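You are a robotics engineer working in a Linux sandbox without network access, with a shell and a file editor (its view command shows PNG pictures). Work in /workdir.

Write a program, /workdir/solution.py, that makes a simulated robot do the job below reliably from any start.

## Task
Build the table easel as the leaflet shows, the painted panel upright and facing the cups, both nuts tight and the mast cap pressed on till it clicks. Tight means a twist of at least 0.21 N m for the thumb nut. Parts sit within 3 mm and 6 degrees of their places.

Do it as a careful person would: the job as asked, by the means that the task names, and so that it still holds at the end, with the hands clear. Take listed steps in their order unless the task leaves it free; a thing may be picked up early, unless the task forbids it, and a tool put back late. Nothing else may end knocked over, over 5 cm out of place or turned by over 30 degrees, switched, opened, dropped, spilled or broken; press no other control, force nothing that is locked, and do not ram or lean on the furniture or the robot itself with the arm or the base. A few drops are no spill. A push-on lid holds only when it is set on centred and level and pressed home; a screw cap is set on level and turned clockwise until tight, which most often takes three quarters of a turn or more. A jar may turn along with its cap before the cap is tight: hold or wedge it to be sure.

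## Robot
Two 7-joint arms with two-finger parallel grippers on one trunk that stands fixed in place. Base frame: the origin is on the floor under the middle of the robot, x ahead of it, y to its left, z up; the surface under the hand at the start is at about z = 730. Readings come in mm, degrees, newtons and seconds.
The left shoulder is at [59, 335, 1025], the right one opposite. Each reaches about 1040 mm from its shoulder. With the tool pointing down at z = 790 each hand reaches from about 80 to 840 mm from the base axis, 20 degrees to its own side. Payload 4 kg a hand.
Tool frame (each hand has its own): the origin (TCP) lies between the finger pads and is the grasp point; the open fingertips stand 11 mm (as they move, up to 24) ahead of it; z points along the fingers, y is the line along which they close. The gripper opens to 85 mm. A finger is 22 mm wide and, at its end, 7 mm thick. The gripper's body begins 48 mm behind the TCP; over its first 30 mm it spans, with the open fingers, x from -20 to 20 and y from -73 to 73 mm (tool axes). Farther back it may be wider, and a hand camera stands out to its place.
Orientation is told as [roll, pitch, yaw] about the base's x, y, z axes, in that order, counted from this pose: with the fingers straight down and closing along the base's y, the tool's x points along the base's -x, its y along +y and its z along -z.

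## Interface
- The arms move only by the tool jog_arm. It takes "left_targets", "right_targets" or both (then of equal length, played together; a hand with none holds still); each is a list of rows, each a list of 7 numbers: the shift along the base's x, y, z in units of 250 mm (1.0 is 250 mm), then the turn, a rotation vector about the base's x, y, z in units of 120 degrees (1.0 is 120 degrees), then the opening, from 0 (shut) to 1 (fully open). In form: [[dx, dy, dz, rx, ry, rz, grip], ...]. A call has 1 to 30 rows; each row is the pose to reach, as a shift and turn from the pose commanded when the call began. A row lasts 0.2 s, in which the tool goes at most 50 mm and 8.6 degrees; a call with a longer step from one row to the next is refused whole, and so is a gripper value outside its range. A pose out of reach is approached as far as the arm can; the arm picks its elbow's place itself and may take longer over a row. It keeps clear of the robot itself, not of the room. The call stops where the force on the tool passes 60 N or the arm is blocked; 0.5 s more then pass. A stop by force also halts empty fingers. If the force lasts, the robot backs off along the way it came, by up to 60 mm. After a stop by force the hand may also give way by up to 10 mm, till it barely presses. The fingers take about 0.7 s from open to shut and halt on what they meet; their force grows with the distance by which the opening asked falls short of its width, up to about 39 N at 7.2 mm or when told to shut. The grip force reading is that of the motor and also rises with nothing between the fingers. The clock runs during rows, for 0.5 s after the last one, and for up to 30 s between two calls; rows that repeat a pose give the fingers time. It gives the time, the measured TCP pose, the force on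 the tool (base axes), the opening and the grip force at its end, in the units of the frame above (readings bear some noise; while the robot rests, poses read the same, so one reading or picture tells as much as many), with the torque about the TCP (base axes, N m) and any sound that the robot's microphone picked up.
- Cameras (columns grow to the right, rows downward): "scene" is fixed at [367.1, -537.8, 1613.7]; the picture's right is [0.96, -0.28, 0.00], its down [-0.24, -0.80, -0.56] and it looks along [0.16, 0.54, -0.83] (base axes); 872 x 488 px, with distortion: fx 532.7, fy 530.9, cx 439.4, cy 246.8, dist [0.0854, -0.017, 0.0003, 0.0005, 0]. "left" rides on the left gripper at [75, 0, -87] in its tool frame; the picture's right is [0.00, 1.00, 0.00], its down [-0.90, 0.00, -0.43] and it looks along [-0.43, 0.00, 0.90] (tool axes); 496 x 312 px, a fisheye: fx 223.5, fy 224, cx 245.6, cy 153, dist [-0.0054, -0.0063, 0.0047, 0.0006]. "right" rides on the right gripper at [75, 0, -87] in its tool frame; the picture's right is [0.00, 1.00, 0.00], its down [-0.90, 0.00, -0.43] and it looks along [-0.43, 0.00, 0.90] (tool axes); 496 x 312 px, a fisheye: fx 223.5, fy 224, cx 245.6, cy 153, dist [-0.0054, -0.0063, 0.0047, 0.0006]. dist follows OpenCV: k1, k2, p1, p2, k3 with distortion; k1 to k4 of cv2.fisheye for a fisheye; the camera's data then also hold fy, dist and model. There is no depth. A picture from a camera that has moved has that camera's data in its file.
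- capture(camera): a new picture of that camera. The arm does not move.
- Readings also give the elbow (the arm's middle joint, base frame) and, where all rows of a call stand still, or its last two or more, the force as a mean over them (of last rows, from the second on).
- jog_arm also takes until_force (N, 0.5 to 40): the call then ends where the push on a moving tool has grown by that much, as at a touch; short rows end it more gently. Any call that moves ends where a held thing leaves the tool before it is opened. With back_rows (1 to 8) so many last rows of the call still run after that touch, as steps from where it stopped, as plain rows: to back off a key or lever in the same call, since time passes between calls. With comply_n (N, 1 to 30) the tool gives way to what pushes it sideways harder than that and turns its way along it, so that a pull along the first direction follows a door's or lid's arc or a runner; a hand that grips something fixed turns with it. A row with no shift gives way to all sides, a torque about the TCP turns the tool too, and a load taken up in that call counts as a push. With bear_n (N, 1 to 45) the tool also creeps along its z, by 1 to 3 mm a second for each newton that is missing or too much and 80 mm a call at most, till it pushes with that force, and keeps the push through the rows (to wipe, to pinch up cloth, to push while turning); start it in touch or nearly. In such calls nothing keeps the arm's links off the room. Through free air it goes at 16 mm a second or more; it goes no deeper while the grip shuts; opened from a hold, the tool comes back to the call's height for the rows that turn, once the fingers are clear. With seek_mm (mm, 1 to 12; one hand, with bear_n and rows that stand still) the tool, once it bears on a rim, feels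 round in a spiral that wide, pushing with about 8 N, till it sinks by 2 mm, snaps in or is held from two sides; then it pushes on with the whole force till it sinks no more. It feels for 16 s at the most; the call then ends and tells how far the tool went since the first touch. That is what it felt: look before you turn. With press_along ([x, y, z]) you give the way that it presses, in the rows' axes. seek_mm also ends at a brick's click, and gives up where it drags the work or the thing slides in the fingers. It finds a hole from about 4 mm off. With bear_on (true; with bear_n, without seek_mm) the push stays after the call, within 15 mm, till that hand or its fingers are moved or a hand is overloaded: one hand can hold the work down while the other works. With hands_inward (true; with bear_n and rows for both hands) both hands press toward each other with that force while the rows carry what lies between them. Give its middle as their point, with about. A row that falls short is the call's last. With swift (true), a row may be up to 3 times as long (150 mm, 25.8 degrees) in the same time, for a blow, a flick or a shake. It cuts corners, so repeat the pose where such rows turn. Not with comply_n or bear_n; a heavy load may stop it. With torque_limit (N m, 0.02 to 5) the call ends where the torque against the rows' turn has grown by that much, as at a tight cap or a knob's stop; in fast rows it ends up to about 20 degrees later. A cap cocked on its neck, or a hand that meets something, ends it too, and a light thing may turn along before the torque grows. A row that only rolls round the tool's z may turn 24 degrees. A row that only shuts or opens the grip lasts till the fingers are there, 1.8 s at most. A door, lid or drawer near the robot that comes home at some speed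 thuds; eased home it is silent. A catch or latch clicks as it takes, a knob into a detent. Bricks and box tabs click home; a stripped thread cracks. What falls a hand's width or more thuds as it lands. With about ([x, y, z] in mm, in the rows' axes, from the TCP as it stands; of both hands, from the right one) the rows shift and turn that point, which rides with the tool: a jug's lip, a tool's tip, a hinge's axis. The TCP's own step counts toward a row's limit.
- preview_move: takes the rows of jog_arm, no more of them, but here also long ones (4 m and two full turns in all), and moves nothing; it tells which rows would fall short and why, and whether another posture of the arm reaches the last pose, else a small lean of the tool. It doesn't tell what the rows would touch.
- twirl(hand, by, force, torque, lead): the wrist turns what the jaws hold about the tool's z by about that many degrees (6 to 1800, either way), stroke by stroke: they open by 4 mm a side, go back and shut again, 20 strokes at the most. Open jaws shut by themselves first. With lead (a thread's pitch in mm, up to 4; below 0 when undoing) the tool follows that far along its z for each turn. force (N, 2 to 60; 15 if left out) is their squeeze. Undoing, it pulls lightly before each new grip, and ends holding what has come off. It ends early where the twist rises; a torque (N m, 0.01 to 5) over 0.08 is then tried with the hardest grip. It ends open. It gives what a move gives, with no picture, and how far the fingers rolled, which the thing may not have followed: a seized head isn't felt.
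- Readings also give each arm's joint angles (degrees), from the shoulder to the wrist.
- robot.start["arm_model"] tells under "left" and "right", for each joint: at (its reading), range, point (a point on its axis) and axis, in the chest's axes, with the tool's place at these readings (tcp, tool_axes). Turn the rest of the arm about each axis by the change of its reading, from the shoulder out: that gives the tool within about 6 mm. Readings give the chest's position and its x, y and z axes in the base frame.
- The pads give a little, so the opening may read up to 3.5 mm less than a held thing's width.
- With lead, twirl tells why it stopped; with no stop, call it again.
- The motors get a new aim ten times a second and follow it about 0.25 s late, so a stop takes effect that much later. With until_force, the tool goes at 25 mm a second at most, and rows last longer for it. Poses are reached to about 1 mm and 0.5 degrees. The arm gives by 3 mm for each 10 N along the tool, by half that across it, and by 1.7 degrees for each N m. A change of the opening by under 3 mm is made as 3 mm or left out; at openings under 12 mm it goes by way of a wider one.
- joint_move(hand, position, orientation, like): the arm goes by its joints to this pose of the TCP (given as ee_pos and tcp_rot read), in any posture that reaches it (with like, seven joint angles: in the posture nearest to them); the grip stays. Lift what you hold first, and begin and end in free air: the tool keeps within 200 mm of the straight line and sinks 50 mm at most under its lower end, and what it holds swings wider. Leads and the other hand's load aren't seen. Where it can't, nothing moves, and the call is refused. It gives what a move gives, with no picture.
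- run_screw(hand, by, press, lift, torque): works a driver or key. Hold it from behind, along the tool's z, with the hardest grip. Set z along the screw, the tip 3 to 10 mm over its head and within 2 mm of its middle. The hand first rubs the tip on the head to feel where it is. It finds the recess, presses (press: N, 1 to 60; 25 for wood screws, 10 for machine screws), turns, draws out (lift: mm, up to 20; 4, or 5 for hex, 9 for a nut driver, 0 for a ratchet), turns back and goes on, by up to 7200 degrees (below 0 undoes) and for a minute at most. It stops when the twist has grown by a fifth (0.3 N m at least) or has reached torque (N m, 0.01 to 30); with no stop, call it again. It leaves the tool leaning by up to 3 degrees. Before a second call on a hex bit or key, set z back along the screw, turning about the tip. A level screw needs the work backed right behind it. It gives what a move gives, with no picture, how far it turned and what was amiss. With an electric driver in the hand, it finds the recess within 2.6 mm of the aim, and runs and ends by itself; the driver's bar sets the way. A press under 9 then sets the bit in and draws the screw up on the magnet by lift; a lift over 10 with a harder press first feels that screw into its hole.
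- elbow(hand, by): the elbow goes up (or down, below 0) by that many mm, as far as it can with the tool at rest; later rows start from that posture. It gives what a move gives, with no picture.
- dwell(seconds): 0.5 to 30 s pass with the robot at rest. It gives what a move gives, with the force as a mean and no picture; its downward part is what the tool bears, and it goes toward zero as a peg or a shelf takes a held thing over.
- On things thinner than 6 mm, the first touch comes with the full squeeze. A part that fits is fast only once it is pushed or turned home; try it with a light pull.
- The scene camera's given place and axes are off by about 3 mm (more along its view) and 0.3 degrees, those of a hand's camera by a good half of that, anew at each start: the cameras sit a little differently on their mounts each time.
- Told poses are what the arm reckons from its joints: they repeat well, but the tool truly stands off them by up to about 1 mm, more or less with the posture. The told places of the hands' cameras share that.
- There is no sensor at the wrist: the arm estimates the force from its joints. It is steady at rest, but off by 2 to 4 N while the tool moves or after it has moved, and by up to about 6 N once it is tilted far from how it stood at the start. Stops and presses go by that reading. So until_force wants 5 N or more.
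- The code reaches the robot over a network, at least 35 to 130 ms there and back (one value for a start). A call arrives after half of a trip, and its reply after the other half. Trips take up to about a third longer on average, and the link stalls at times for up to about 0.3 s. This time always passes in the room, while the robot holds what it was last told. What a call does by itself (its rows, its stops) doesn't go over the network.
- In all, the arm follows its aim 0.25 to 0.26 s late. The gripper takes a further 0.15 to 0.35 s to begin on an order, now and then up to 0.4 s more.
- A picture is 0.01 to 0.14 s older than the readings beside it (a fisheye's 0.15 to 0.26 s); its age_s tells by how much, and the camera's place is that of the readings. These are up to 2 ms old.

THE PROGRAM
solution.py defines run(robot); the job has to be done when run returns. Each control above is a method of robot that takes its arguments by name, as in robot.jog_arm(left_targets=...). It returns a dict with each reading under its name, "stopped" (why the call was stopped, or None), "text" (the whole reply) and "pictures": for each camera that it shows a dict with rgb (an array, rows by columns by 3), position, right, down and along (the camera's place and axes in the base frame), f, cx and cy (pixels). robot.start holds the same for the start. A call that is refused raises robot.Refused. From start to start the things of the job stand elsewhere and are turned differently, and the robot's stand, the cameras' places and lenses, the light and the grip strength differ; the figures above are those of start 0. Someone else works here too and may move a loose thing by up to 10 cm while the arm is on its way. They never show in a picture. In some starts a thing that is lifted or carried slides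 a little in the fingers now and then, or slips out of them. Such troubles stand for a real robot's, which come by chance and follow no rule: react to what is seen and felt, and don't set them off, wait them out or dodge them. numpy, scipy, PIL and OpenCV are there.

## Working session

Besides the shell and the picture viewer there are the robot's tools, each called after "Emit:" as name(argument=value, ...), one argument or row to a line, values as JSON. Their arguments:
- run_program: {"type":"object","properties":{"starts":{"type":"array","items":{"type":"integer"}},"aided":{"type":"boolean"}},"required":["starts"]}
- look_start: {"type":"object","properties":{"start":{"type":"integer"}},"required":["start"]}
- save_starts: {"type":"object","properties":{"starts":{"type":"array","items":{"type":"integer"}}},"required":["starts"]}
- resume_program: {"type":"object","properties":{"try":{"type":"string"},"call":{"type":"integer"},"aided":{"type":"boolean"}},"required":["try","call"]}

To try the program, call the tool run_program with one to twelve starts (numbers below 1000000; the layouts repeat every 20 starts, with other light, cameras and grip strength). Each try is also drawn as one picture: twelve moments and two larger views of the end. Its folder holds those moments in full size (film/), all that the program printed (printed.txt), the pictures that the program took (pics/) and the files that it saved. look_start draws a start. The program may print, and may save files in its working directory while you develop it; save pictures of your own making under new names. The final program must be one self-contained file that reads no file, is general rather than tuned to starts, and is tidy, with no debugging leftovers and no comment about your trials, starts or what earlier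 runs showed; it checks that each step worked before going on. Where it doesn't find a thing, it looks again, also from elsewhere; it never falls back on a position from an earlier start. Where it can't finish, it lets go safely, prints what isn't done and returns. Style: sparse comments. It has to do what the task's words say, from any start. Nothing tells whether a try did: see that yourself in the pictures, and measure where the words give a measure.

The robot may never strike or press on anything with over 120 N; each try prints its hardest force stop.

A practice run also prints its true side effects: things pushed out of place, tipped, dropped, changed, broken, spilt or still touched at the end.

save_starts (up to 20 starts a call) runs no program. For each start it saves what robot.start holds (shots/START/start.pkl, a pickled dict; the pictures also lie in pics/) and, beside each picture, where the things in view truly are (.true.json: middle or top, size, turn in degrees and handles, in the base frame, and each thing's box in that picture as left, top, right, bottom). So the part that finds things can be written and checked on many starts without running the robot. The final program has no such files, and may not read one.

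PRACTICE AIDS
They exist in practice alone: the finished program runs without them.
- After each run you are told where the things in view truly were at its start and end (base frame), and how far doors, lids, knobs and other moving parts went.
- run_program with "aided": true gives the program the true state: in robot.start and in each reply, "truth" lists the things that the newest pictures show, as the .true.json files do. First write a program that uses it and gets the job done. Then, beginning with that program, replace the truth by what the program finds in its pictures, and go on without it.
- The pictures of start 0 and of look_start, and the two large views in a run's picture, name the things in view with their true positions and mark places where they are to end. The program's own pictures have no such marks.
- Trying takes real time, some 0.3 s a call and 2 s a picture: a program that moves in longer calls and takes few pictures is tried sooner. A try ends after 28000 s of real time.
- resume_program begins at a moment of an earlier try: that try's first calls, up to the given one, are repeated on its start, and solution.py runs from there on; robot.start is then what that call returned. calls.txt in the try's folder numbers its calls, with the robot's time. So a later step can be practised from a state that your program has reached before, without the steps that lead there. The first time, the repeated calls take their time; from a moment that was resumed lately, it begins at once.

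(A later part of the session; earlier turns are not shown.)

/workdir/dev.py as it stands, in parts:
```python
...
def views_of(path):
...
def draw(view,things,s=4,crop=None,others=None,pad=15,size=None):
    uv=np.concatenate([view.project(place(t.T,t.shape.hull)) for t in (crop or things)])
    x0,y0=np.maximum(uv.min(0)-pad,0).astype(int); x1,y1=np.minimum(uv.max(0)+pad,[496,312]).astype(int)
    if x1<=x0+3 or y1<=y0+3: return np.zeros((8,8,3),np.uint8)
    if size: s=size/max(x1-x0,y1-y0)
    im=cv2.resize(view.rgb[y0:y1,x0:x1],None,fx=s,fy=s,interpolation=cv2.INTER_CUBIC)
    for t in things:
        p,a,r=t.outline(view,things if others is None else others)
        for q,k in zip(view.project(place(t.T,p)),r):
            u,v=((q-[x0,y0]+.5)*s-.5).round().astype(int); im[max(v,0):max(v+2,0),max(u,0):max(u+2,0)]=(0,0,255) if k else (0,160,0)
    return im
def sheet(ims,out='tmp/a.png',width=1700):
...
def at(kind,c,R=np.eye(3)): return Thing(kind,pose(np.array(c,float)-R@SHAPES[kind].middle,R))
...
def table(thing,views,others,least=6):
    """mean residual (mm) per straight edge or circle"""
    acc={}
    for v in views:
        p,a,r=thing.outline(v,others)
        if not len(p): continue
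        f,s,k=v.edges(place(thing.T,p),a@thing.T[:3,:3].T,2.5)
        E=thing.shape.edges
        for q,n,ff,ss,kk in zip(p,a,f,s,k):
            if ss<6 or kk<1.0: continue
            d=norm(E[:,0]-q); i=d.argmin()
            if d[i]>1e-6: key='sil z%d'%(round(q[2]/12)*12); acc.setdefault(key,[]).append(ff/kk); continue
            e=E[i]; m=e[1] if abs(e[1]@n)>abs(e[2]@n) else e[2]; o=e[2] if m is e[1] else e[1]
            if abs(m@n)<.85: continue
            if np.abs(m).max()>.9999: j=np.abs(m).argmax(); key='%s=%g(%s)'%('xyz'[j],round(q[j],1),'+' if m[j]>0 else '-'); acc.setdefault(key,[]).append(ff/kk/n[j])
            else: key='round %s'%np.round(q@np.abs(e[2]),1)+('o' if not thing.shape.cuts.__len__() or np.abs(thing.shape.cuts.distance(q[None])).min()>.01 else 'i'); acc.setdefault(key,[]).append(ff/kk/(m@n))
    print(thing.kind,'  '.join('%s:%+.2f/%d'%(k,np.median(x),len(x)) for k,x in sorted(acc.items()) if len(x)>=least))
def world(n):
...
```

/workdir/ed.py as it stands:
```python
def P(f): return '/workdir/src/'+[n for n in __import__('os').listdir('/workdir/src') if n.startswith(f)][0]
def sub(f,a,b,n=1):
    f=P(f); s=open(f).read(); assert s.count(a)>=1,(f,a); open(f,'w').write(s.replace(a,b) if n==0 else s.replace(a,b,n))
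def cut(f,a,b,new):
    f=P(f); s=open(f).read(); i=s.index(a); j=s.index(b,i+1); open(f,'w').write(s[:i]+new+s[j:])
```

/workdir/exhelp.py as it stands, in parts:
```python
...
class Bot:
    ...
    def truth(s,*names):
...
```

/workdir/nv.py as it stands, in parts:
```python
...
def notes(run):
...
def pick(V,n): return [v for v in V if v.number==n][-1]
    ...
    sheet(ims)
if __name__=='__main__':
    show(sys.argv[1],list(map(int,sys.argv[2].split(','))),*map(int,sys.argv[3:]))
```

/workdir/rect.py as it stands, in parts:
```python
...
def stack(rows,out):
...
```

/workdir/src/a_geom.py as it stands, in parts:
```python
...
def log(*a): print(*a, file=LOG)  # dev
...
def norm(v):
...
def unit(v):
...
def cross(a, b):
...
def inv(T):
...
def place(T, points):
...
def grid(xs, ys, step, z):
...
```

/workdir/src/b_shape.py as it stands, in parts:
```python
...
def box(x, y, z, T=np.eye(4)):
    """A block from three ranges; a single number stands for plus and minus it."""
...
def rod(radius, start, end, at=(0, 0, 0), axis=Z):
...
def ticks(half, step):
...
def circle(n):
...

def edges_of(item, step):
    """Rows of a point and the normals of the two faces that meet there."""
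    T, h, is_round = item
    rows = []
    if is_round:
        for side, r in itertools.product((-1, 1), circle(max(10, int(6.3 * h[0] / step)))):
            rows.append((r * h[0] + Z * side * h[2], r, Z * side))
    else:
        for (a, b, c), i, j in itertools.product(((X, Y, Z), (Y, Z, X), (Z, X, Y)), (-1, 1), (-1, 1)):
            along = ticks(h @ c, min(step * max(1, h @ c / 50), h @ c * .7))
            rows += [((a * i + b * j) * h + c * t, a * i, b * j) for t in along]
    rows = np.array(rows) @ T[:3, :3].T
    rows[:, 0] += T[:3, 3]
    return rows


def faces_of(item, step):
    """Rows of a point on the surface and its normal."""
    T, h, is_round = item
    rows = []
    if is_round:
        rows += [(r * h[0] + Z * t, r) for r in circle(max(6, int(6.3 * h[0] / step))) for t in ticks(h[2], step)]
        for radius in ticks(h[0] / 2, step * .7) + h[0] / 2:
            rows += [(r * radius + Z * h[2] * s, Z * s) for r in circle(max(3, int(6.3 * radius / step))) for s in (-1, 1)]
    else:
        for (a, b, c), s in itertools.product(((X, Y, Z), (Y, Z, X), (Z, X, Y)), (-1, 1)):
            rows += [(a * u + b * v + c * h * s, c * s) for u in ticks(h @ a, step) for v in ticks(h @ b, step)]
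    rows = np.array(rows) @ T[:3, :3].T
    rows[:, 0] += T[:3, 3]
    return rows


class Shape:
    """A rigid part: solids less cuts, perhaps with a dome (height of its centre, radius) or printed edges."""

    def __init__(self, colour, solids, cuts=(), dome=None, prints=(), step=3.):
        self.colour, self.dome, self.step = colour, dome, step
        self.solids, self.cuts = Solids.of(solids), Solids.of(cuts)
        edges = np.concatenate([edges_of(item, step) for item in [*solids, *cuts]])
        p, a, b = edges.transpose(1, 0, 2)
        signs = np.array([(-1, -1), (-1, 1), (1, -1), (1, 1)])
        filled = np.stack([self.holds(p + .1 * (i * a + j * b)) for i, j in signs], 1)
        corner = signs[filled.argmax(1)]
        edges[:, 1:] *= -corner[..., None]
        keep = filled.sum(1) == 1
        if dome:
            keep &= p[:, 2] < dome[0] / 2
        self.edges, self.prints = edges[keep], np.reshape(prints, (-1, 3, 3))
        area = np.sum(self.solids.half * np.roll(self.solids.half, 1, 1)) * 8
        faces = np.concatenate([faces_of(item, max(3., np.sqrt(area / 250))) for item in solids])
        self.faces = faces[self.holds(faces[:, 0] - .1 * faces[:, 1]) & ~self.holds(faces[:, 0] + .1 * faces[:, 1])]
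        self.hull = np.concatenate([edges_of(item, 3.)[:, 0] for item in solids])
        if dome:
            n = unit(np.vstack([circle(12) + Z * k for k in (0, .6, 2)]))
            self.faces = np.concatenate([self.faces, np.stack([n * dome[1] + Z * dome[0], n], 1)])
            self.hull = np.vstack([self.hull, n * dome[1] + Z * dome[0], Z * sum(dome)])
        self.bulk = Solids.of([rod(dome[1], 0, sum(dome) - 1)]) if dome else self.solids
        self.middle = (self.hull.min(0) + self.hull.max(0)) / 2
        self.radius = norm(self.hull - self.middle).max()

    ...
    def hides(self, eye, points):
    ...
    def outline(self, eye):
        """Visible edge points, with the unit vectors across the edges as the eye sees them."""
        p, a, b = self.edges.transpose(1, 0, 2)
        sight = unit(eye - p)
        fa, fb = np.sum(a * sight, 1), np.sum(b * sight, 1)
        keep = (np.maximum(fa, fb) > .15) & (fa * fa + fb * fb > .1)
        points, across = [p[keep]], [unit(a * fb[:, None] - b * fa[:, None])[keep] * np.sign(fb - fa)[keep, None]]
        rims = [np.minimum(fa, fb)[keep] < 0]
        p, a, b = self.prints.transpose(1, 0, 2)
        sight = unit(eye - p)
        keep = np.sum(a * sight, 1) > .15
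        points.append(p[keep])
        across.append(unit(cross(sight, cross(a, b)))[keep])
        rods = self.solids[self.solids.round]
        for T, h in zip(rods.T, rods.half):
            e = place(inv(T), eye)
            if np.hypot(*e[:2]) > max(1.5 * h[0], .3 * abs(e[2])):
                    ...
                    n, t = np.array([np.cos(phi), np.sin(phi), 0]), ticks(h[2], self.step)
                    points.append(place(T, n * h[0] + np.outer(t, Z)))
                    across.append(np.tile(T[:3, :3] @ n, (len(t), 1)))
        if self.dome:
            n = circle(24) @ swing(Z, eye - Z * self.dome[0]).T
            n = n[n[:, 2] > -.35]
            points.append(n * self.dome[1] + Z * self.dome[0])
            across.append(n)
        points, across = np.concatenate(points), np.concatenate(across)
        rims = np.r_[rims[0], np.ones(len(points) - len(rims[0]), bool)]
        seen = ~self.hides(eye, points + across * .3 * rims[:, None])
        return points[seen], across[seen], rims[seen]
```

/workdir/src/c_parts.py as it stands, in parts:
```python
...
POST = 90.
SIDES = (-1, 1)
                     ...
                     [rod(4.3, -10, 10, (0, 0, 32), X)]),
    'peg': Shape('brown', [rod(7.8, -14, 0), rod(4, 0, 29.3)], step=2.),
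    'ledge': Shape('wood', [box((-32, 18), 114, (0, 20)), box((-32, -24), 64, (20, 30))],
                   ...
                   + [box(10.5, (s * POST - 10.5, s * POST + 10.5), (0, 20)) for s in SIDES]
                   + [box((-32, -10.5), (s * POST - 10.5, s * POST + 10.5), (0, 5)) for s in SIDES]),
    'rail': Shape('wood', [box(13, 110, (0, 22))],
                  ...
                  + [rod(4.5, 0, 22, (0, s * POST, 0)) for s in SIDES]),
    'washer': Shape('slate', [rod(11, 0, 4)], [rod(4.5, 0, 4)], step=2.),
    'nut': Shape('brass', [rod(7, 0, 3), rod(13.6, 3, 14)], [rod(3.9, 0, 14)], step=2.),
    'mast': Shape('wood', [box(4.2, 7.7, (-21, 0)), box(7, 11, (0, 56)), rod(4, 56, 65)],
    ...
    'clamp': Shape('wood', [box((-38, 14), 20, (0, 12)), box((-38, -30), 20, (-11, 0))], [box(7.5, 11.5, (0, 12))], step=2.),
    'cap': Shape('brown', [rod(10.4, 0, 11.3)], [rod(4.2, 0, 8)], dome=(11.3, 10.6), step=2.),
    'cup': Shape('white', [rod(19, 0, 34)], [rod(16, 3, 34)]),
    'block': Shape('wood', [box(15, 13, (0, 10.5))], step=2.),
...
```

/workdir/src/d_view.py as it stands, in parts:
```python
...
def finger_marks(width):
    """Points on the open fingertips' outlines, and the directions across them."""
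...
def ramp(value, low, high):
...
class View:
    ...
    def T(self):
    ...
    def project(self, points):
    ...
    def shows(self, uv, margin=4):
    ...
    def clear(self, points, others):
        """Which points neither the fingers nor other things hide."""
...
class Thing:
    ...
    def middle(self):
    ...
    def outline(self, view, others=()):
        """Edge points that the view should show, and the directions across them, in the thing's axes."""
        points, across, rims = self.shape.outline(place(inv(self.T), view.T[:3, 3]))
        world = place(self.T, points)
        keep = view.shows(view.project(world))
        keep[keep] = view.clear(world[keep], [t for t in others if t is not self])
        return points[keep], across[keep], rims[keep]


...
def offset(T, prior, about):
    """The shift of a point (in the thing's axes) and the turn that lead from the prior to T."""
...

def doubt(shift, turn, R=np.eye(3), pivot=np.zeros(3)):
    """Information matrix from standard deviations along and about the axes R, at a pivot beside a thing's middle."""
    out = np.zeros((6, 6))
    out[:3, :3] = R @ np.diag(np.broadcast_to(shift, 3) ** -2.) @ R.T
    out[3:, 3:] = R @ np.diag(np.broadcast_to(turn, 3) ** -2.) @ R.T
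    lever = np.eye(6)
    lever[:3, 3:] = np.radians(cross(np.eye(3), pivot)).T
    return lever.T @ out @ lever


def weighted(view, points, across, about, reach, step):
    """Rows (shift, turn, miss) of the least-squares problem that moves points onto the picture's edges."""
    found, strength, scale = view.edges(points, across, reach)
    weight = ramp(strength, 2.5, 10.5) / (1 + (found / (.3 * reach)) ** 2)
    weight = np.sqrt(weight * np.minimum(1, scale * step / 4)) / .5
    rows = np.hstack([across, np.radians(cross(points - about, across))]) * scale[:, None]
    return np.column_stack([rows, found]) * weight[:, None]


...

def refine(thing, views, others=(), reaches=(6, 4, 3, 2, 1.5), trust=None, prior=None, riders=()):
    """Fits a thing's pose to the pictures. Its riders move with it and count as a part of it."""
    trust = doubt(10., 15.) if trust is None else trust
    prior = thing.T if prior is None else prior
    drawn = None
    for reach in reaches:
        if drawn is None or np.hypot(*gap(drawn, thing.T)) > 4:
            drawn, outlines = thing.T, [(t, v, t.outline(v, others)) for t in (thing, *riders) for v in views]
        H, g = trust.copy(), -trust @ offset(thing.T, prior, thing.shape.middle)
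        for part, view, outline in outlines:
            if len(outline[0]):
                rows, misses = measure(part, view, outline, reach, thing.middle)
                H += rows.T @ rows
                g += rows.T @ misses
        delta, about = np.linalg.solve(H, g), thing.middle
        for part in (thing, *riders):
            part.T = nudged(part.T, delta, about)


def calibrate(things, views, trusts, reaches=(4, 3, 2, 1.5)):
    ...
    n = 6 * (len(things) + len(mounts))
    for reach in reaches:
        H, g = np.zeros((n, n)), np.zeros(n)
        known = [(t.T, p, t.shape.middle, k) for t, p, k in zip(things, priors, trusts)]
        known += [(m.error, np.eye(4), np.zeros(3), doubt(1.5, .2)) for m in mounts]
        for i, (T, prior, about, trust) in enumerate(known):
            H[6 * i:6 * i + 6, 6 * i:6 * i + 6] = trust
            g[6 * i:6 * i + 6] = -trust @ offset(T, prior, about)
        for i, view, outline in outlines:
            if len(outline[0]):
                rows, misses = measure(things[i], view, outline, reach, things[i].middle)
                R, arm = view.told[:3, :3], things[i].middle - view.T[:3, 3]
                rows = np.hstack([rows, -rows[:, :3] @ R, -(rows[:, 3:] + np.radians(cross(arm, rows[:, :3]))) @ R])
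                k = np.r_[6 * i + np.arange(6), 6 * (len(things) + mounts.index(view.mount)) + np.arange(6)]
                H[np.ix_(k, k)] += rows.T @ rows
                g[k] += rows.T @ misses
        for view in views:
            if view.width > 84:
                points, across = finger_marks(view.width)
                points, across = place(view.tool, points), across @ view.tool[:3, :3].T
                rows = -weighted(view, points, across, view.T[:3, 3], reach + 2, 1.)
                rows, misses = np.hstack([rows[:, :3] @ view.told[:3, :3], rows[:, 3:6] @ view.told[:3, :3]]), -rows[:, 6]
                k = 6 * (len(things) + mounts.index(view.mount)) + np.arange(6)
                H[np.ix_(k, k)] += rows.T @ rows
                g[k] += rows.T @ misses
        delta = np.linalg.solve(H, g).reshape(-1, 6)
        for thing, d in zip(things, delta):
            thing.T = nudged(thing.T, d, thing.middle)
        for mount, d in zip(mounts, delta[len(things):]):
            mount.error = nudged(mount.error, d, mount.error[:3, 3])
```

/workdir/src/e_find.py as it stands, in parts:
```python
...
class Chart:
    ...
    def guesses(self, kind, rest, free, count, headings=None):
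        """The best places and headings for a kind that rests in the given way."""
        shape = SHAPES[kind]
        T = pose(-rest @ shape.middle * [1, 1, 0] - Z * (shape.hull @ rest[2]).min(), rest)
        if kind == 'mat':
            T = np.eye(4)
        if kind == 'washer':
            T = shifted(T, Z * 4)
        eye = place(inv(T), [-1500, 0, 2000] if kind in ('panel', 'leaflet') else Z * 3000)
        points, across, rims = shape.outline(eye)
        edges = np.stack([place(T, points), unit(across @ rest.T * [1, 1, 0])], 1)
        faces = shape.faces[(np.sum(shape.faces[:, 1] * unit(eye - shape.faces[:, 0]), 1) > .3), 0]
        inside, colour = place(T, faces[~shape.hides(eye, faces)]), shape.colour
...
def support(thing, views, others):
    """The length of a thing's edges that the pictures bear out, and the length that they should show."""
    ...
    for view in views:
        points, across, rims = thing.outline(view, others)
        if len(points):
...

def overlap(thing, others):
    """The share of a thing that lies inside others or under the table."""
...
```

View /workdir/tmp/a.png

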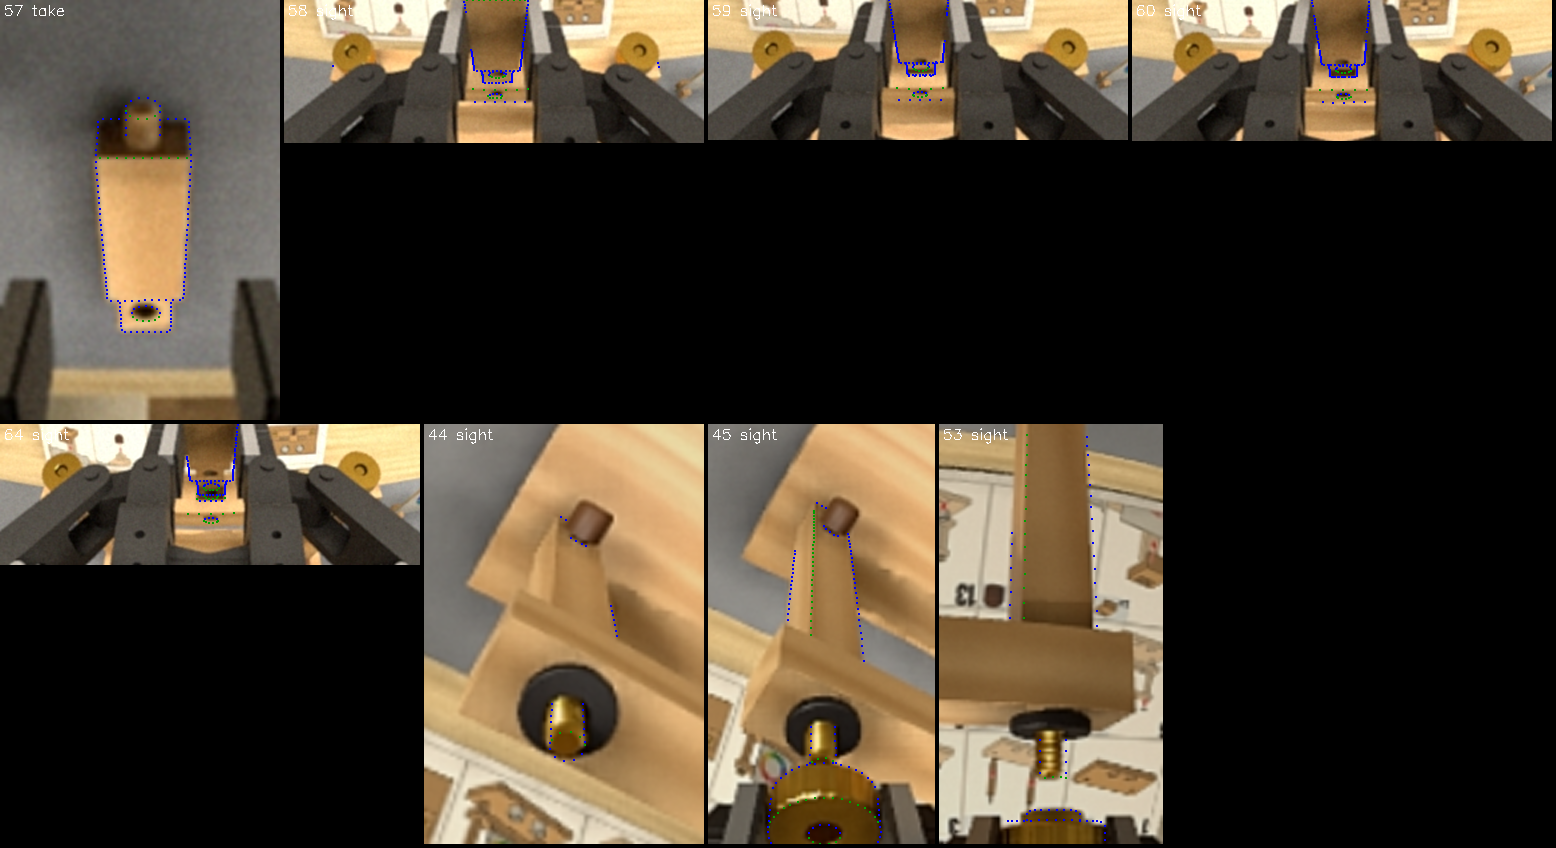

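```bash
cd /workdir && cat > t20.py <<'E'
from nv import *
V=notes('015_start7'); W=notes('015_start1')
ims=[]
def crop(v,p,r,size=330):
    uv=v.project(np.array(p,float)); k=norm(v.project(np.array(p,float)+v.T[:3,0]*r)-uv)
    s=size/(2*k); M=np.array([[s,0,size/2-s*uv[0]],[0,s,size/2-s*uv[1]]])
    im=cv2.warpAffine(v.rgb,M,(size,size),flags=cv2.INTER_CUBIC); im=(255*(im/255.)**.7).astype(np.uint8)
    cv2.putText(im,'%d'%v.number,(3,15),0,.5,(255,0,0),1); return im
if __name__=='__main__':
  for n in (42,43,49,50,51,47,55,56,25,34): v=pick(V,n); ims.append(crop(v,v.focus[0].middle,26))
  v=pick(V,12); ims.append(crop(v,place(v.focus[0].T,-Z*10),22))
  v=pick(V,14); ims.append(crop(v,place(v.focus[0].T,-Z*22),26))
  v=pick(V,30); ims.append(crop(v,v.focus[0].middle,26))
  v=pick(W,33); ims.append(crop(v,place(v.focus[0].T,Y*-90),40))
  v=pick(W,35); ims.append(crop(v,place(v.focus[0].T,Y*90),40))
  sheet(ims)
  print(pick(V,58).truth[0])
E
python t20.py
```

```text
{'name': 'easel upright', 'centre': [660.0, 15.0, 850.0], 'size': [20.0, 20.0, 204.0], 'yaw': -93.0, 'tilt': 0, 'foot_top_z': [748.0, 952.0]}
```

View /workdir/tmp/a.png

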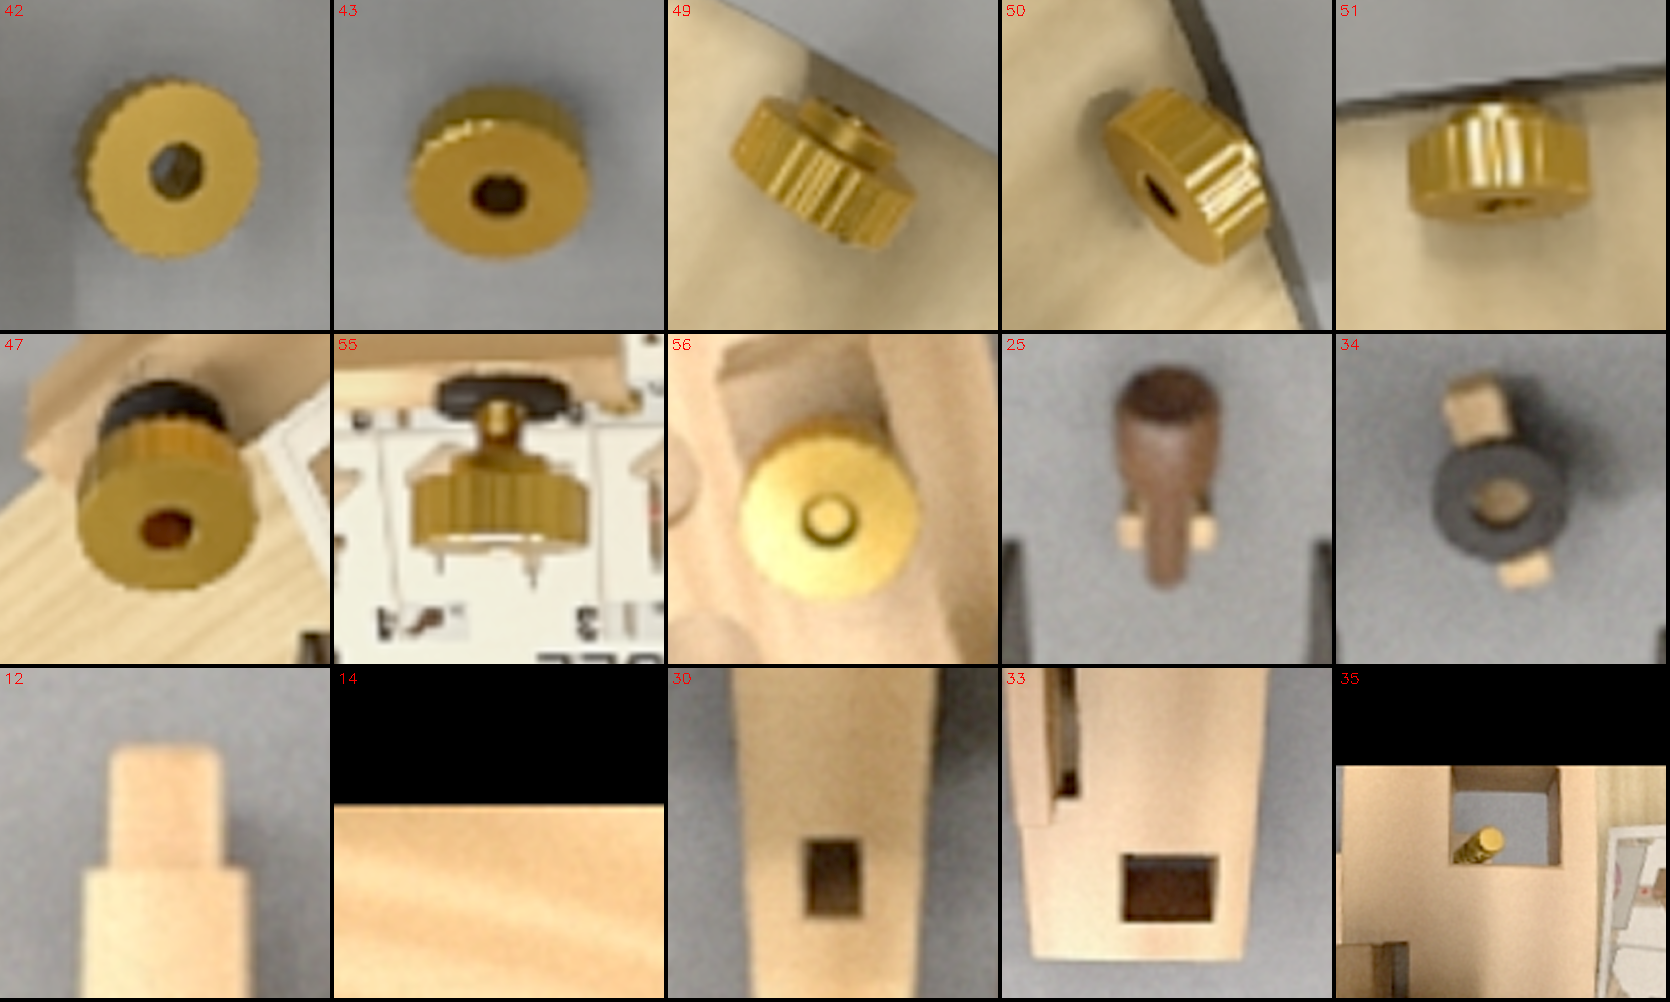

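```bash
cd /workdir
cat > t21.py <<'E'
from nv import *
from t20 import crop
ims=[]
for n in (1,4,10,12,3,19,8,13):
    V,T,O=world(n); L=[t for t in T if t.kind=='ledge'][0]
    c=[(unit(v.T[:3,3]-p)@-L.T[:3,0]*300/norm(v.T[:3,3]-p),v,p) for v in V if v for p in [place(L.T,[-32,s*90,3]) for s in SIDES] if v.shows(v.project(p)) and v.clear(p[None],[]).all()]
    for w,v,p in sorted(c,key=lambda x:-x[0])[:1]:
        v.number=n; ims.append((w,crop(v,p,30)))
for v in views_of('runs/011_start6/pics.pkl'):
    if v and v.truth:
        for t in v.truth:
            if 'ledge' in t['name'] and norm(v.T[:3,3]-t['centre'])<260 and v.T[0,3]<t['centre'][0]-60:
                for s in SIDES:
                    p=np.array(t['centre'])+[-25,s*90,-12]
                    if v.shows(v.project(p)): v.number=99; ims.append((9,crop(v,p,30)))
sheet([i for w,i in sorted(ims,key=lambda x:-x[0])[:5]])
E
python t21.py
```

```text
(no output)
```

View /workdir/tmp/a.png

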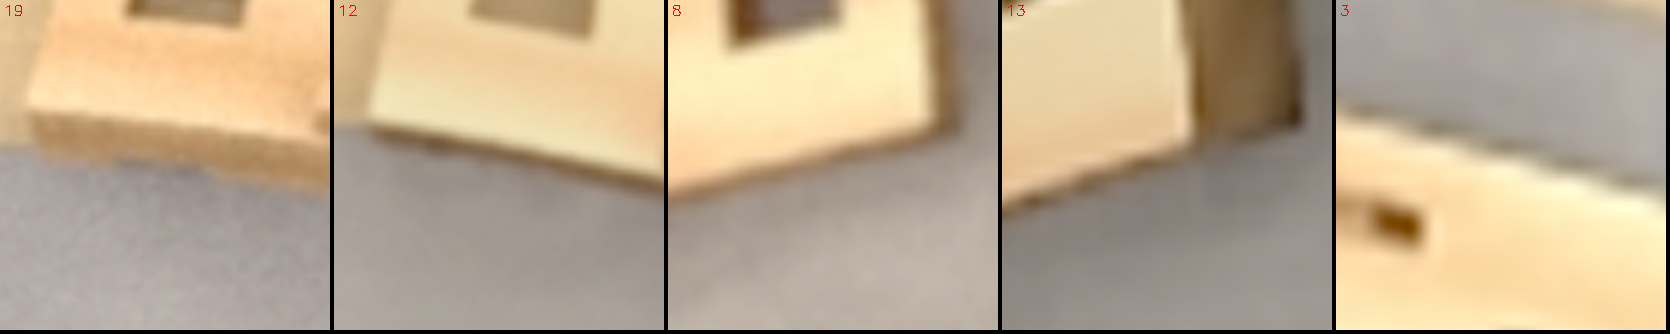

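```bash
cd /workdir && cat > t21.py <<'E'
from nv import *
ims=[]
def flat(v,L,s):
    g=grid((s*90-30,s*90+30),(-8,26),.125,0.); P=place(L.T,np.stack([0*g[...,0]-32,g[...,0],g[...,1]],-1).transpose(1,0,2)[::-1])
    im=cv2.remap(v.rgb,v.project(P).astype(np.float32),None,cv2.INTER_CUBIC).copy()
    for y in (-10.5,-8.5,8.5,10.5): im[-40:,int((y+30)*8)]=(255,0,0)
    for z in (0,5,20): im[int((26-z)*8),:30]=(255,0,0)
    return im
def add(V,L):
    for v in V:
        for s in SIDES:
            p=place(L(v).T,[-32,s*90,3]); d=v.T[:3,3]-p
            if v.shows(v.project(p)) and v.clear(p[None],[]).all(): ims.append((unit(d)@-L(v).T[:3,0]*300/norm(d),v,L(v),s))
for r in ('015_start7','015_start1'): add(notes(r),lambda v:[t for t in v.things if t.kind=='ledge'][0])
for n in range(20):
    V,T,O=world(n); add([v for v in V if v],lambda v:[t for t in T if t.kind=='ledge'][0])
best=sorted(ims,key=lambda x:-x[0])[:9]; print([round(b[0],2) for b in best])
sheet([flat(*b[1:]) for b in best],width=1500)
E
python t21.py
```

```text
[0.62, 0.58, 0.58, 0.54, 0.52, 0.49, 0.48, 0.43, 0.38]
```

View /workdir/tmp/a.png

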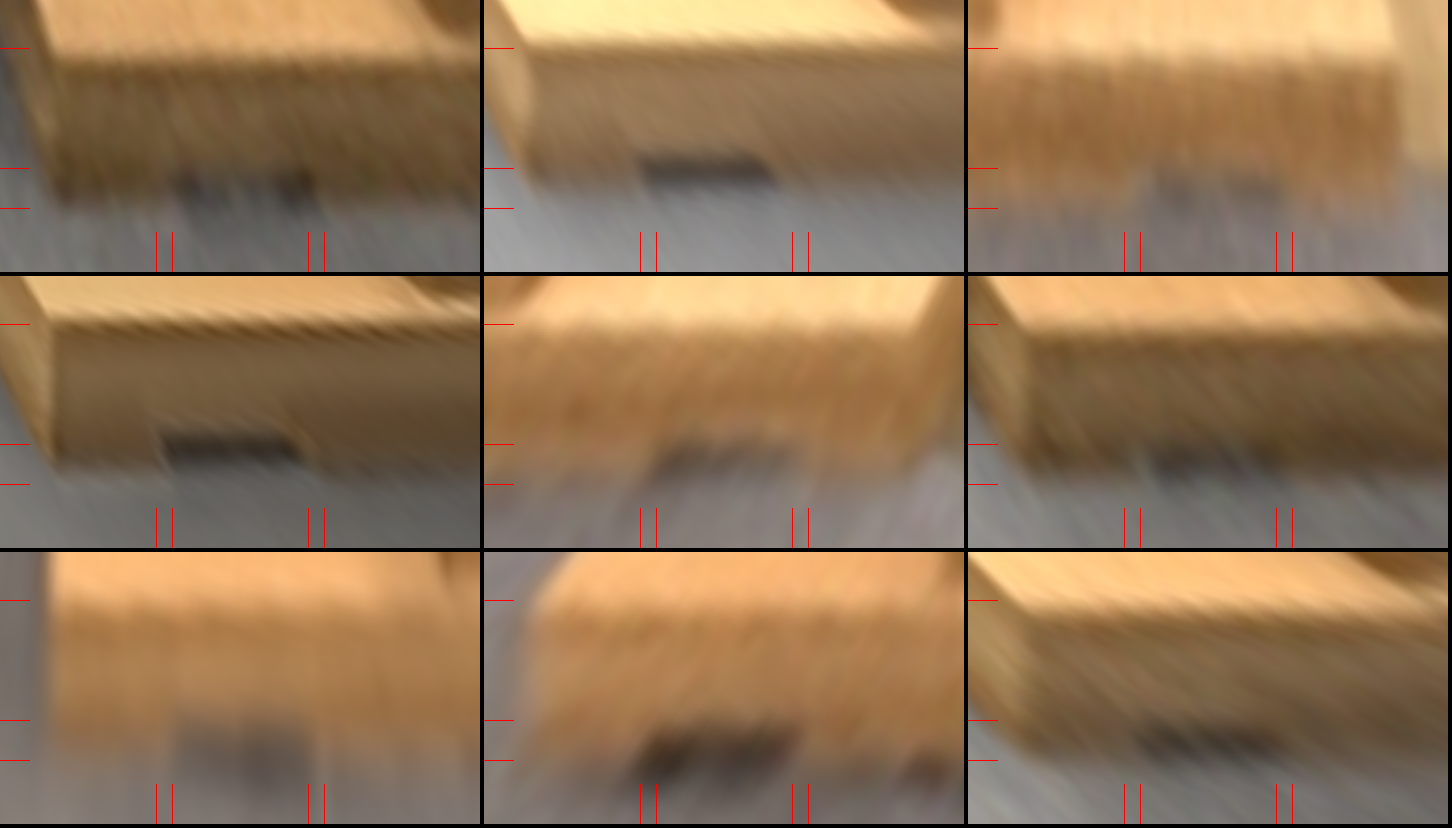

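```bash
cd /workdir && cp -r src tmp/src_015 && python - <<'E'
from ed import *
# ---- shapes: edge groups
cut('b','def edges_of(item, step):','def faces_of','''def edges_of(item, step):
    """For each edge: rows of a point and the normals of the two faces that meet there."""
    T, h, is_round = item
    if is_round:
        edges = [[(r * h[0] + Z * side * h[2], r, Z * side) for r in circle(max(10, int(6.3 * h[0] / step)))] for side in (-1, 1)]
    else:
        edges = [[((a * i + b * j) * h + c * t, a * i, b * j) for t in ticks(h @ c, min(step * max(1, h @ c / 50), h @ c * .7))]
                 for (a, b, c), i, j in itertools.product(((X, Y, Z), (Y, Z, X), (Z, X, Y)), (-1, 1), (-1, 1))]
    return [np.array(rows) @ T[:3, :3].T + np.outer(X, T[:3, 3]) for rows in edges]


''')
sub('b','''    """A rigid part: solids less cuts, perhaps with a dome (height of its centre, radius) or printed edges."""

    def __init__(self, colour, solids, cuts=(), dome=None, prints=(), step=3.):
        self.colour, self.dome, self.step = colour, dome, step
''','''    """A rigid part: solids less cuts, perhaps with a dome (height of its centre, radius) or printed edges.

    Its real edges are rounded off or lie off by about `rough` mm.
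    """

    def __init__(self, colour, solids, cuts=(), dome=None, prints=(), step=3., rough=.15):
        self.colour, self.dome, self.step, self.rough = colour, dome, step, rough
''')
sub('b','''        edges = np.concatenate([edges_of(item, step) for item in [*solids, *cuts]])
''','''        edges = [edge for item in [*solids, *cuts] for edge in edges_of(item, step)]
        numbers, edges = np.repeat(np.arange(len(edges)), [len(edge) for edge in edges]), np.concatenate(edges)
''')
sub('b','self.edges, self.prints = edges[keep], np.reshape','self.edges, self.numbers, self.prints = edges[keep], numbers[keep], np.reshape')
sub('b','np.concatenate([edges_of(item, 3.)[:, 0] for item in solids])','np.concatenate([edge[:, 0] for item in solids for edge in edges_of(item, 3.)])')
sub('b','"""Visible edge points, with the unit vectors across the edges as the eye sees them."""','"""Visible edge points, the directions across the edges as the eye sees them, which are rims, and the edges\' numbers."""')
sub('b','''        rims = [np.minimum(fa, fb)[keep] < 0]
''','''        rims, numbers = np.minimum(fa, fb)[keep] < 0, self.numbers[keep]
''')
cut('b','''        points, across = np.concatenate(points), np.concatenate(across)
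        rims =''','@@@@' if 0 else '        return points[seen]','''        numbers = np.concatenate([numbers] + [np.full(len(p), self.numbers.max() + k) for k, p in enumerate(points) if k])
        points, across = np.concatenate(points), np.concatenate(across)
        rims = np.r_[rims, np.ones(len(points) - len(rims), bool)]
        seen = ~self.hides(eye, points + across * .3 * rims[:, None])
''')
sub('b','return points[seen], across[seen], rims[seen]','return points[seen], across[seen], rims[seen], numbers[seen]')
# ---- parts
sub('c',"[rod(7.8, -14, 0), rod(4, 0, 29.3)], step=2.)","[rod(7.8, -13.7, -.3), rod(4, -.3, 29.3)], step=2., rough=.5)")
sub('c',"box((-32, -10.5), (s * POST - 10.5, s * POST + 10.5), (0, 5))","box((-32, -10.5), (s * POST - 8.6, s * POST + 8.6), (0, 4))")
sub('c',"[rod(7, 0, 3), rod(13.6, 3, 14)], [rod(3.9, 0, 14)], step=2.)","[rod(7, 0, 4), rod(13.8, 4, 14)], [rod(3.9, 0, 14)], step=2., rough=.3)")
sub('c',"[rod(4.5, 0, 4)], step=2.)","[rod(4.5, 0, 4)], step=2., rough=.25)")
sub('c',"dome=(11.3, 10.6), step=2.)","dome=(11.3, 10.6), step=2., rough=.4)")
sub('c',"[rod(16, 3, 34)])","[rod(16, 3, 34)], rough=.25)")
# ---- estimator
sub('d','''        """Edge points that the view should show, and the directions across them, in the thing's axes."""
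        points, across, rims = self.shape.outline(place(inv(self.T), view.T[:3, 3]))
        world = place(self.T, points)
''','''        """The part of the shape's outline that the view should show, in the thing's axes."""
        outline = self.shape.outline(place(inv(self.T), view.T[:3, 3]))
        world = place(self.T, outline[0])
''')
sub('d','return points[keep], across[keep], rims[keep]','return [column[keep] for column in outline]')
cut('d','def weighted(view','def refine(','''def weighted(view, points, across, numbers, about, reach, step, rough):
    """Normal equations for the shift and turn that bring points onto the picture's edges. Each edge may be off as a whole."""
    found, strength, scale = view.edges(points, across, reach)
    weight = ramp(strength, 2.5, 10.5) / (1 + (found / (.3 * reach)) ** 2)
    weight = np.sqrt(weight * np.minimum(1, scale * step / 4)) / .5
    rows = np.hstack([across, np.radians(cross(points - about, across))]) * scale[:, None]
    rows = np.column_stack([rows, found, np.hypot(rough * scale, .2)]) * weight[:, None]
    sums = np.zeros((numbers.max(initial=0) + 1, 8))
    np.add.at(sums, numbers, rows * rows[:, 7:])
    normal = rows.T @ rows - (sums / (sums[:, 7:] + 1)).T @ sums
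    return normal[:6, :6], normal[:6, 6]


def measure(thing, view, outline, reach, about):
    points, across, _, numbers = outline
    if not len(points):
        return np.zeros((6, 6)), np.zeros(6)
    return weighted(view, place(thing.T, points), across @ thing.T[:3, :3].T, numbers, about, reach, thing.shape.step, thing.shape.rough)


''')
sub('d','''            if len(outline[0]):
                rows, misses = measure(part, view, outline, reach, thing.middle)
                H += rows.T @ rows
                g += rows.T @ misses
''','''            more, pull = measure(part, view, outline, reach, thing.middle)
            H, g = H + more, g + pull
''')
cut('d','''        for i, view, outline in outlines:
            if len(outline[0]):''','        delta = np.linalg.solve(H, g).reshape','''        for i, view, outline in outlines:
            more, pull = measure(things[i], view, outline, reach, things[i].middle)
            link = np.hstack([np.eye(6), -leverage(things[i].middle - view.T[:3, 3]) @ np.kron(np.eye(2), view.told[:3, :3])])
            k = np.r_[6 * i + np.arange(6), 6 * (len(things) + mounts.index(view.mount)) + np.arange(6)]
            H[np.ix_(k, k)] += link.T @ more @ link
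            g[k] += link.T @ pull
        for view in views:
            if view.width > 84:
                points, across = finger_marks(view.width)
                more, pull = weighted(view, place(view.tool, points), across @ view.tool[:3, :3].T, np.arange(len(points)),
                                      view.T[:3, 3], reach + 2, 1., 0.)
                link, k = -np.kron(np.eye(2), view.told[:3, :3]), 6 * (len(things) + mounts.index(view.mount)) + np.arange(6)
                H[np.ix_(k, k)] += link.T @ more @ link
                g[k] += link.T @ pull
''')
cut('d','def doubt(shift','def weighted','''def leverage(arm):
    """Carries a small shift and turn over to a point that lies `arm` away."""
    lever = np.eye(6)
    lever[:3, 3:] = np.radians(cross(np.eye(3), arm)).T
    return lever


def doubt(shift, turn, R=np.eye(3), pivot=np.zeros(3)):
    """Information matrix from standard deviations along and about the axes R, at a pivot beside a thing's middle."""
    link = np.kron(np.eye(2), R.T) @ leverage(pivot)
    return link.T @ np.diag(np.r_[np.broadcast_to(shift, 3), np.broadcast_to(turn, 3)] ** -2.) @ link


''')
sub('e','points, across, rims = shape.outline(eye)','points, across, rims, _ = shape.outline(eye)')
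sub('e','points, across, rims = thing.outline(view, others)','points, across, rims, _ = thing.outline(view, others)')
sub('e','def overlap(thing, others):','''def update(thing, views, others, near, far, prior=None, riders=(), jumps=()):
    """Fits a thing near its expected pose, unless the pictures clearly show that it has moved. Tells whether it has."""
    group, prior = (thing, *riders), thing.T if prior is None else prior
    links = [inv(thing.T) @ t.T for t in group]

    def settle(T):
        for part, link in zip(group, links):
            part.T = T @ link

    def fit(start, reaches, trust):
        settle(start)
        refine(thing, views, others, reaches, trust, prior, riders)
        shown, due = sum(support(part, views, others) for part in group)
        miss = offset(thing.T, prior, thing.shape.middle)
        return shown - .3 * due - miss @ far @ miss, due, miss @ near @ miss, thing.T

    worth, due, surprise, T = fit(thing.T, (4, 3, 2, 1.5), near)
    better, _, _, moved = max((fit(start, (8, 6, 4, 3, 2, 1.5), far) for start in (T, *jumps)), key=lambda f: f[0])
    changed = better > worth + .08 * due + 6 or surprise > 14 and better > worth - 3
    if changed: log('   moved', thing.kind, round(worth), round(better), round(due), round(surprise), offset(moved, prior, thing.shape.middle).round(1))  # dev
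    settle(moved if changed else T)
    return changed


def overlap(thing, others):''')
E
sed -i 's/p,a,r=t.outline(view/p,a,r,_=t.outline(view/; s/p,a,r=thing.outline(v,others)/p,a,r,_=thing.outline(v,others)/' dev.py
cat t10.py all10.sh
```

```text
from dev import *
import dev
NAMES={'upright':'upright','washer':'washer','cup':'cup','peg':'peg','ledge':'ledge','rail':'rail','short mast':'mast','painted':'panel','clamp':'clamp','nut':'nut','cap':'cap'}
for n in map(int,sys.argv[1:]):
    t0=time.time(); V=survey(n); O=origin(V[0]); dev.LOG=open('tmp/log%d.txt'%n,'w')
    c=Chart(V[:2],(200,900),(-600,700),[],5.)
    mat=landmark(c,'mat',[],np.arange(-8,9,2.)); mat.T[2,3]=MAT; things=[mat]
    calibrate(things,V,[doubt((10,10,.1),(.01,.01,3))],(6,4,3,2,1.5))
    for v in V: v.mount.patch=place(mat.T,grid((-160,160),(-425,425),14,0.).reshape(-1,3)); v.grey=v.mat_colour()
    x,y=mat.middle[:2]; area=(x-260,x+330),(y-540,y+560)
    things+=[landmark(Chart(V,*area,things,5.),'base',things,np.arange(-20,21,3.))]
    calibrate(things,V,[doubt((10,10,.1),(.01,.01,3)),doubt((10,10,.2),(.01,.01,3))],(3,2,1.5))
    c=Chart(V,*area,things,4.); t1=time.time()
    things+=[landmark(c,'leaflet',things,np.arange(-40,41,2.))]
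    things+=search(c,'panel',1,things)
    calibrate(things,V,[FLAT if t.kind in('mat','base','block','leaflet') else doubt(3.,8.) for t in things],(3,2,1.5))
    c=Chart(V,*area,things)
    for k,m in list(KIT.items())[1:]: things+=search(c,k,m,things)
    things+=search(c,'block',1,things)
    calibrate(things,V,[FLAT if t.kind in('mat','base','block','leaflet') else doubt(3.,.5) for t in things],(3,2,2,1.5))
    T={}
    for v in V:
        for t in v.truth: T[([b for a,b in NAMES.items() if a in t['name']][0],tuple(t['centre']))]=t
    bad=[]
    for (k,p),t in T.items():
        m=min([q for q in things if q.kind==k] or [mat],key=lambda q:norm(q.middle-p)); e=norm(m.middle-p); tilt=angle(m.T[:3,2],Z)
        yaw=np.degrees(np.arctan2(m.T[1,0],m.T[0,0]))
        if e>2 or abs(tilt-t['tilt'])>4: bad.append('%s %.1f tilt %d/%d'%(k,e,tilt,t['tilt']))
        elif k in('ledge','clamp','panel') and abs((yaw-t['yaw']-90+180)%360-180)>8: bad.append('%s yaw %d/%d'%(k,yaw,t['yaw']))
    g=lambda k:[(*(q.T[:3,3]-O).round().astype(int).tolist(),int(angle(q.T[:3,2],Z))) for q in things if q.kind==k]
    print(n,'%.0f %.0f s'%(t1-t0,time.time()-t1),g('base'),'L',g('leaflet'),'cap',[q[3] for q in g('cap')],'blk',g('block'),bad,flush=True)
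    pickle.dump(([(t.kind,t.T) for t in things],[v.mount.error for v in V[:2]]),open('tmp/things%d.pkl'%n,'wb'))
(python t10.py 0 1 2 3 4 5 6 7 8 9 > tmp/o1.txt 2>&1 &  python t10.py 10 11 12 13 14 15 16 17 18 19 > tmp/o2.txt 2>&1; wait); cat tmp/o1.txt tmp/o2.txt | sed "s/, /,/g; s/'//g; s/\[(61[01],5[456],76[78],0)\]//; s/L \[[^]]*\]//; s/blk \[(57[0-3],42[678],74[12],0)\]//"
```

```bash
cd /workdir && cat tmp/o1.txt tmp/o2.txt | sed "s/, /,/g; s/'//g; s/\[(61[01],5[456],76[78],0)\]//; s/L \[[^]]*\]//; s/blk \[(57[0-3],42[678],74[12],0)\]//" > tmp/old10.txt; mkdir -p tmp/old && cp tmp/things*.pkl tmp/old/; time bash all10.sh; echo; cat tmp/old10.txt | grep -v '\[\]$'
```

```text
0 0 14 s   cap [0] blk [(583,428,742,0)] [cup 4.1 tilt 0/0]
1 0 13 s   cap [4]  []
2 0 15 s [(612,54,768,0)]  cap [0]  []
3 0 14 s   cap [90]  []
4 0 14 s   cap [3]  []
5 0 14 s   cap [0]  []
6 0 15 s   cap [0]  []
7 0 17 s   cap [90]  []
8 0 17 s   cap [0]  []
9 0 17 s   cap [0]  []
10 0 14 s   cap [89]  [cup 1.6 tilt 27/22]
11 0 15 s   cap [1]  []
12 0 14 s   cap [89] blk [(582,427,742,0)] [cup 4.7 tilt 8/0]
13 0 14 s   cap [89]  [clamp 2.3 tilt 5/6]
14 0 14 s   cap [1]  [cup 0.7 tilt 32/27,mast 2.6 tilt 90/90]
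15 0 14 s   cap [0]  [nut 0.9 tilt 54/50]
16 0 15 s   cap [0] blk [(578,447,742,0)] [cup 372.1 tilt 1/90]
17 0 17 s   cap [1]  [cup 3.7 tilt 9/0]
18 0 17 s   cap [3]  [cup 2.2 tilt 8/0]
19 0 17 s   cap [1]  [cup 2.5 tilt 7/0]

0 0 15 s   cap [0] blk [(583,431,742,0)] [cup 222.0 tilt 0/0]
5 0 16 s   cap [0]  [nut 0.7 tilt 39/29]
7 0 16 s   cap [90]  [nut 3.0 tilt 89/90]
10 0 15 s   cap [89]  [cup 1.3 tilt 27/22]
11 0 17 s   cap [0]  [nut 0.7 tilt 54/50,nut 2.4 tilt 84/90]
12 0 17 s   cap [89] blk [(583,427,742,0)] [cup 4.4 tilt 8/0]
13 0 15 s   cap [89]  [clamp 2.4 tilt 5/6]
14 0 15 s   cap [0]  [cup 0.6 tilt 32/27,cup 2.7 tilt 0/0,mast 2.6 tilt 90/90,clamp 3.5 tilt 34/25]
15 0 15 s   cap [0]  [nut 0.9 tilt 54/50]
Traceback (most recent call last):
  File "/workdir/t10.py",line 15,in <module>
    things+=search(c,panel,1,things)
            ~~~~~~^^^^^^^^^^^^^^^^^^^^
  File "<string>",line 846,in search
  File "<string>",line 127,in join
  File "<string>",line 846,in <genexpr>
AttributeError: NoneType object has no attribute kind
real	2m34.145s
user	5m5.147s
sys	0m0.299s
```

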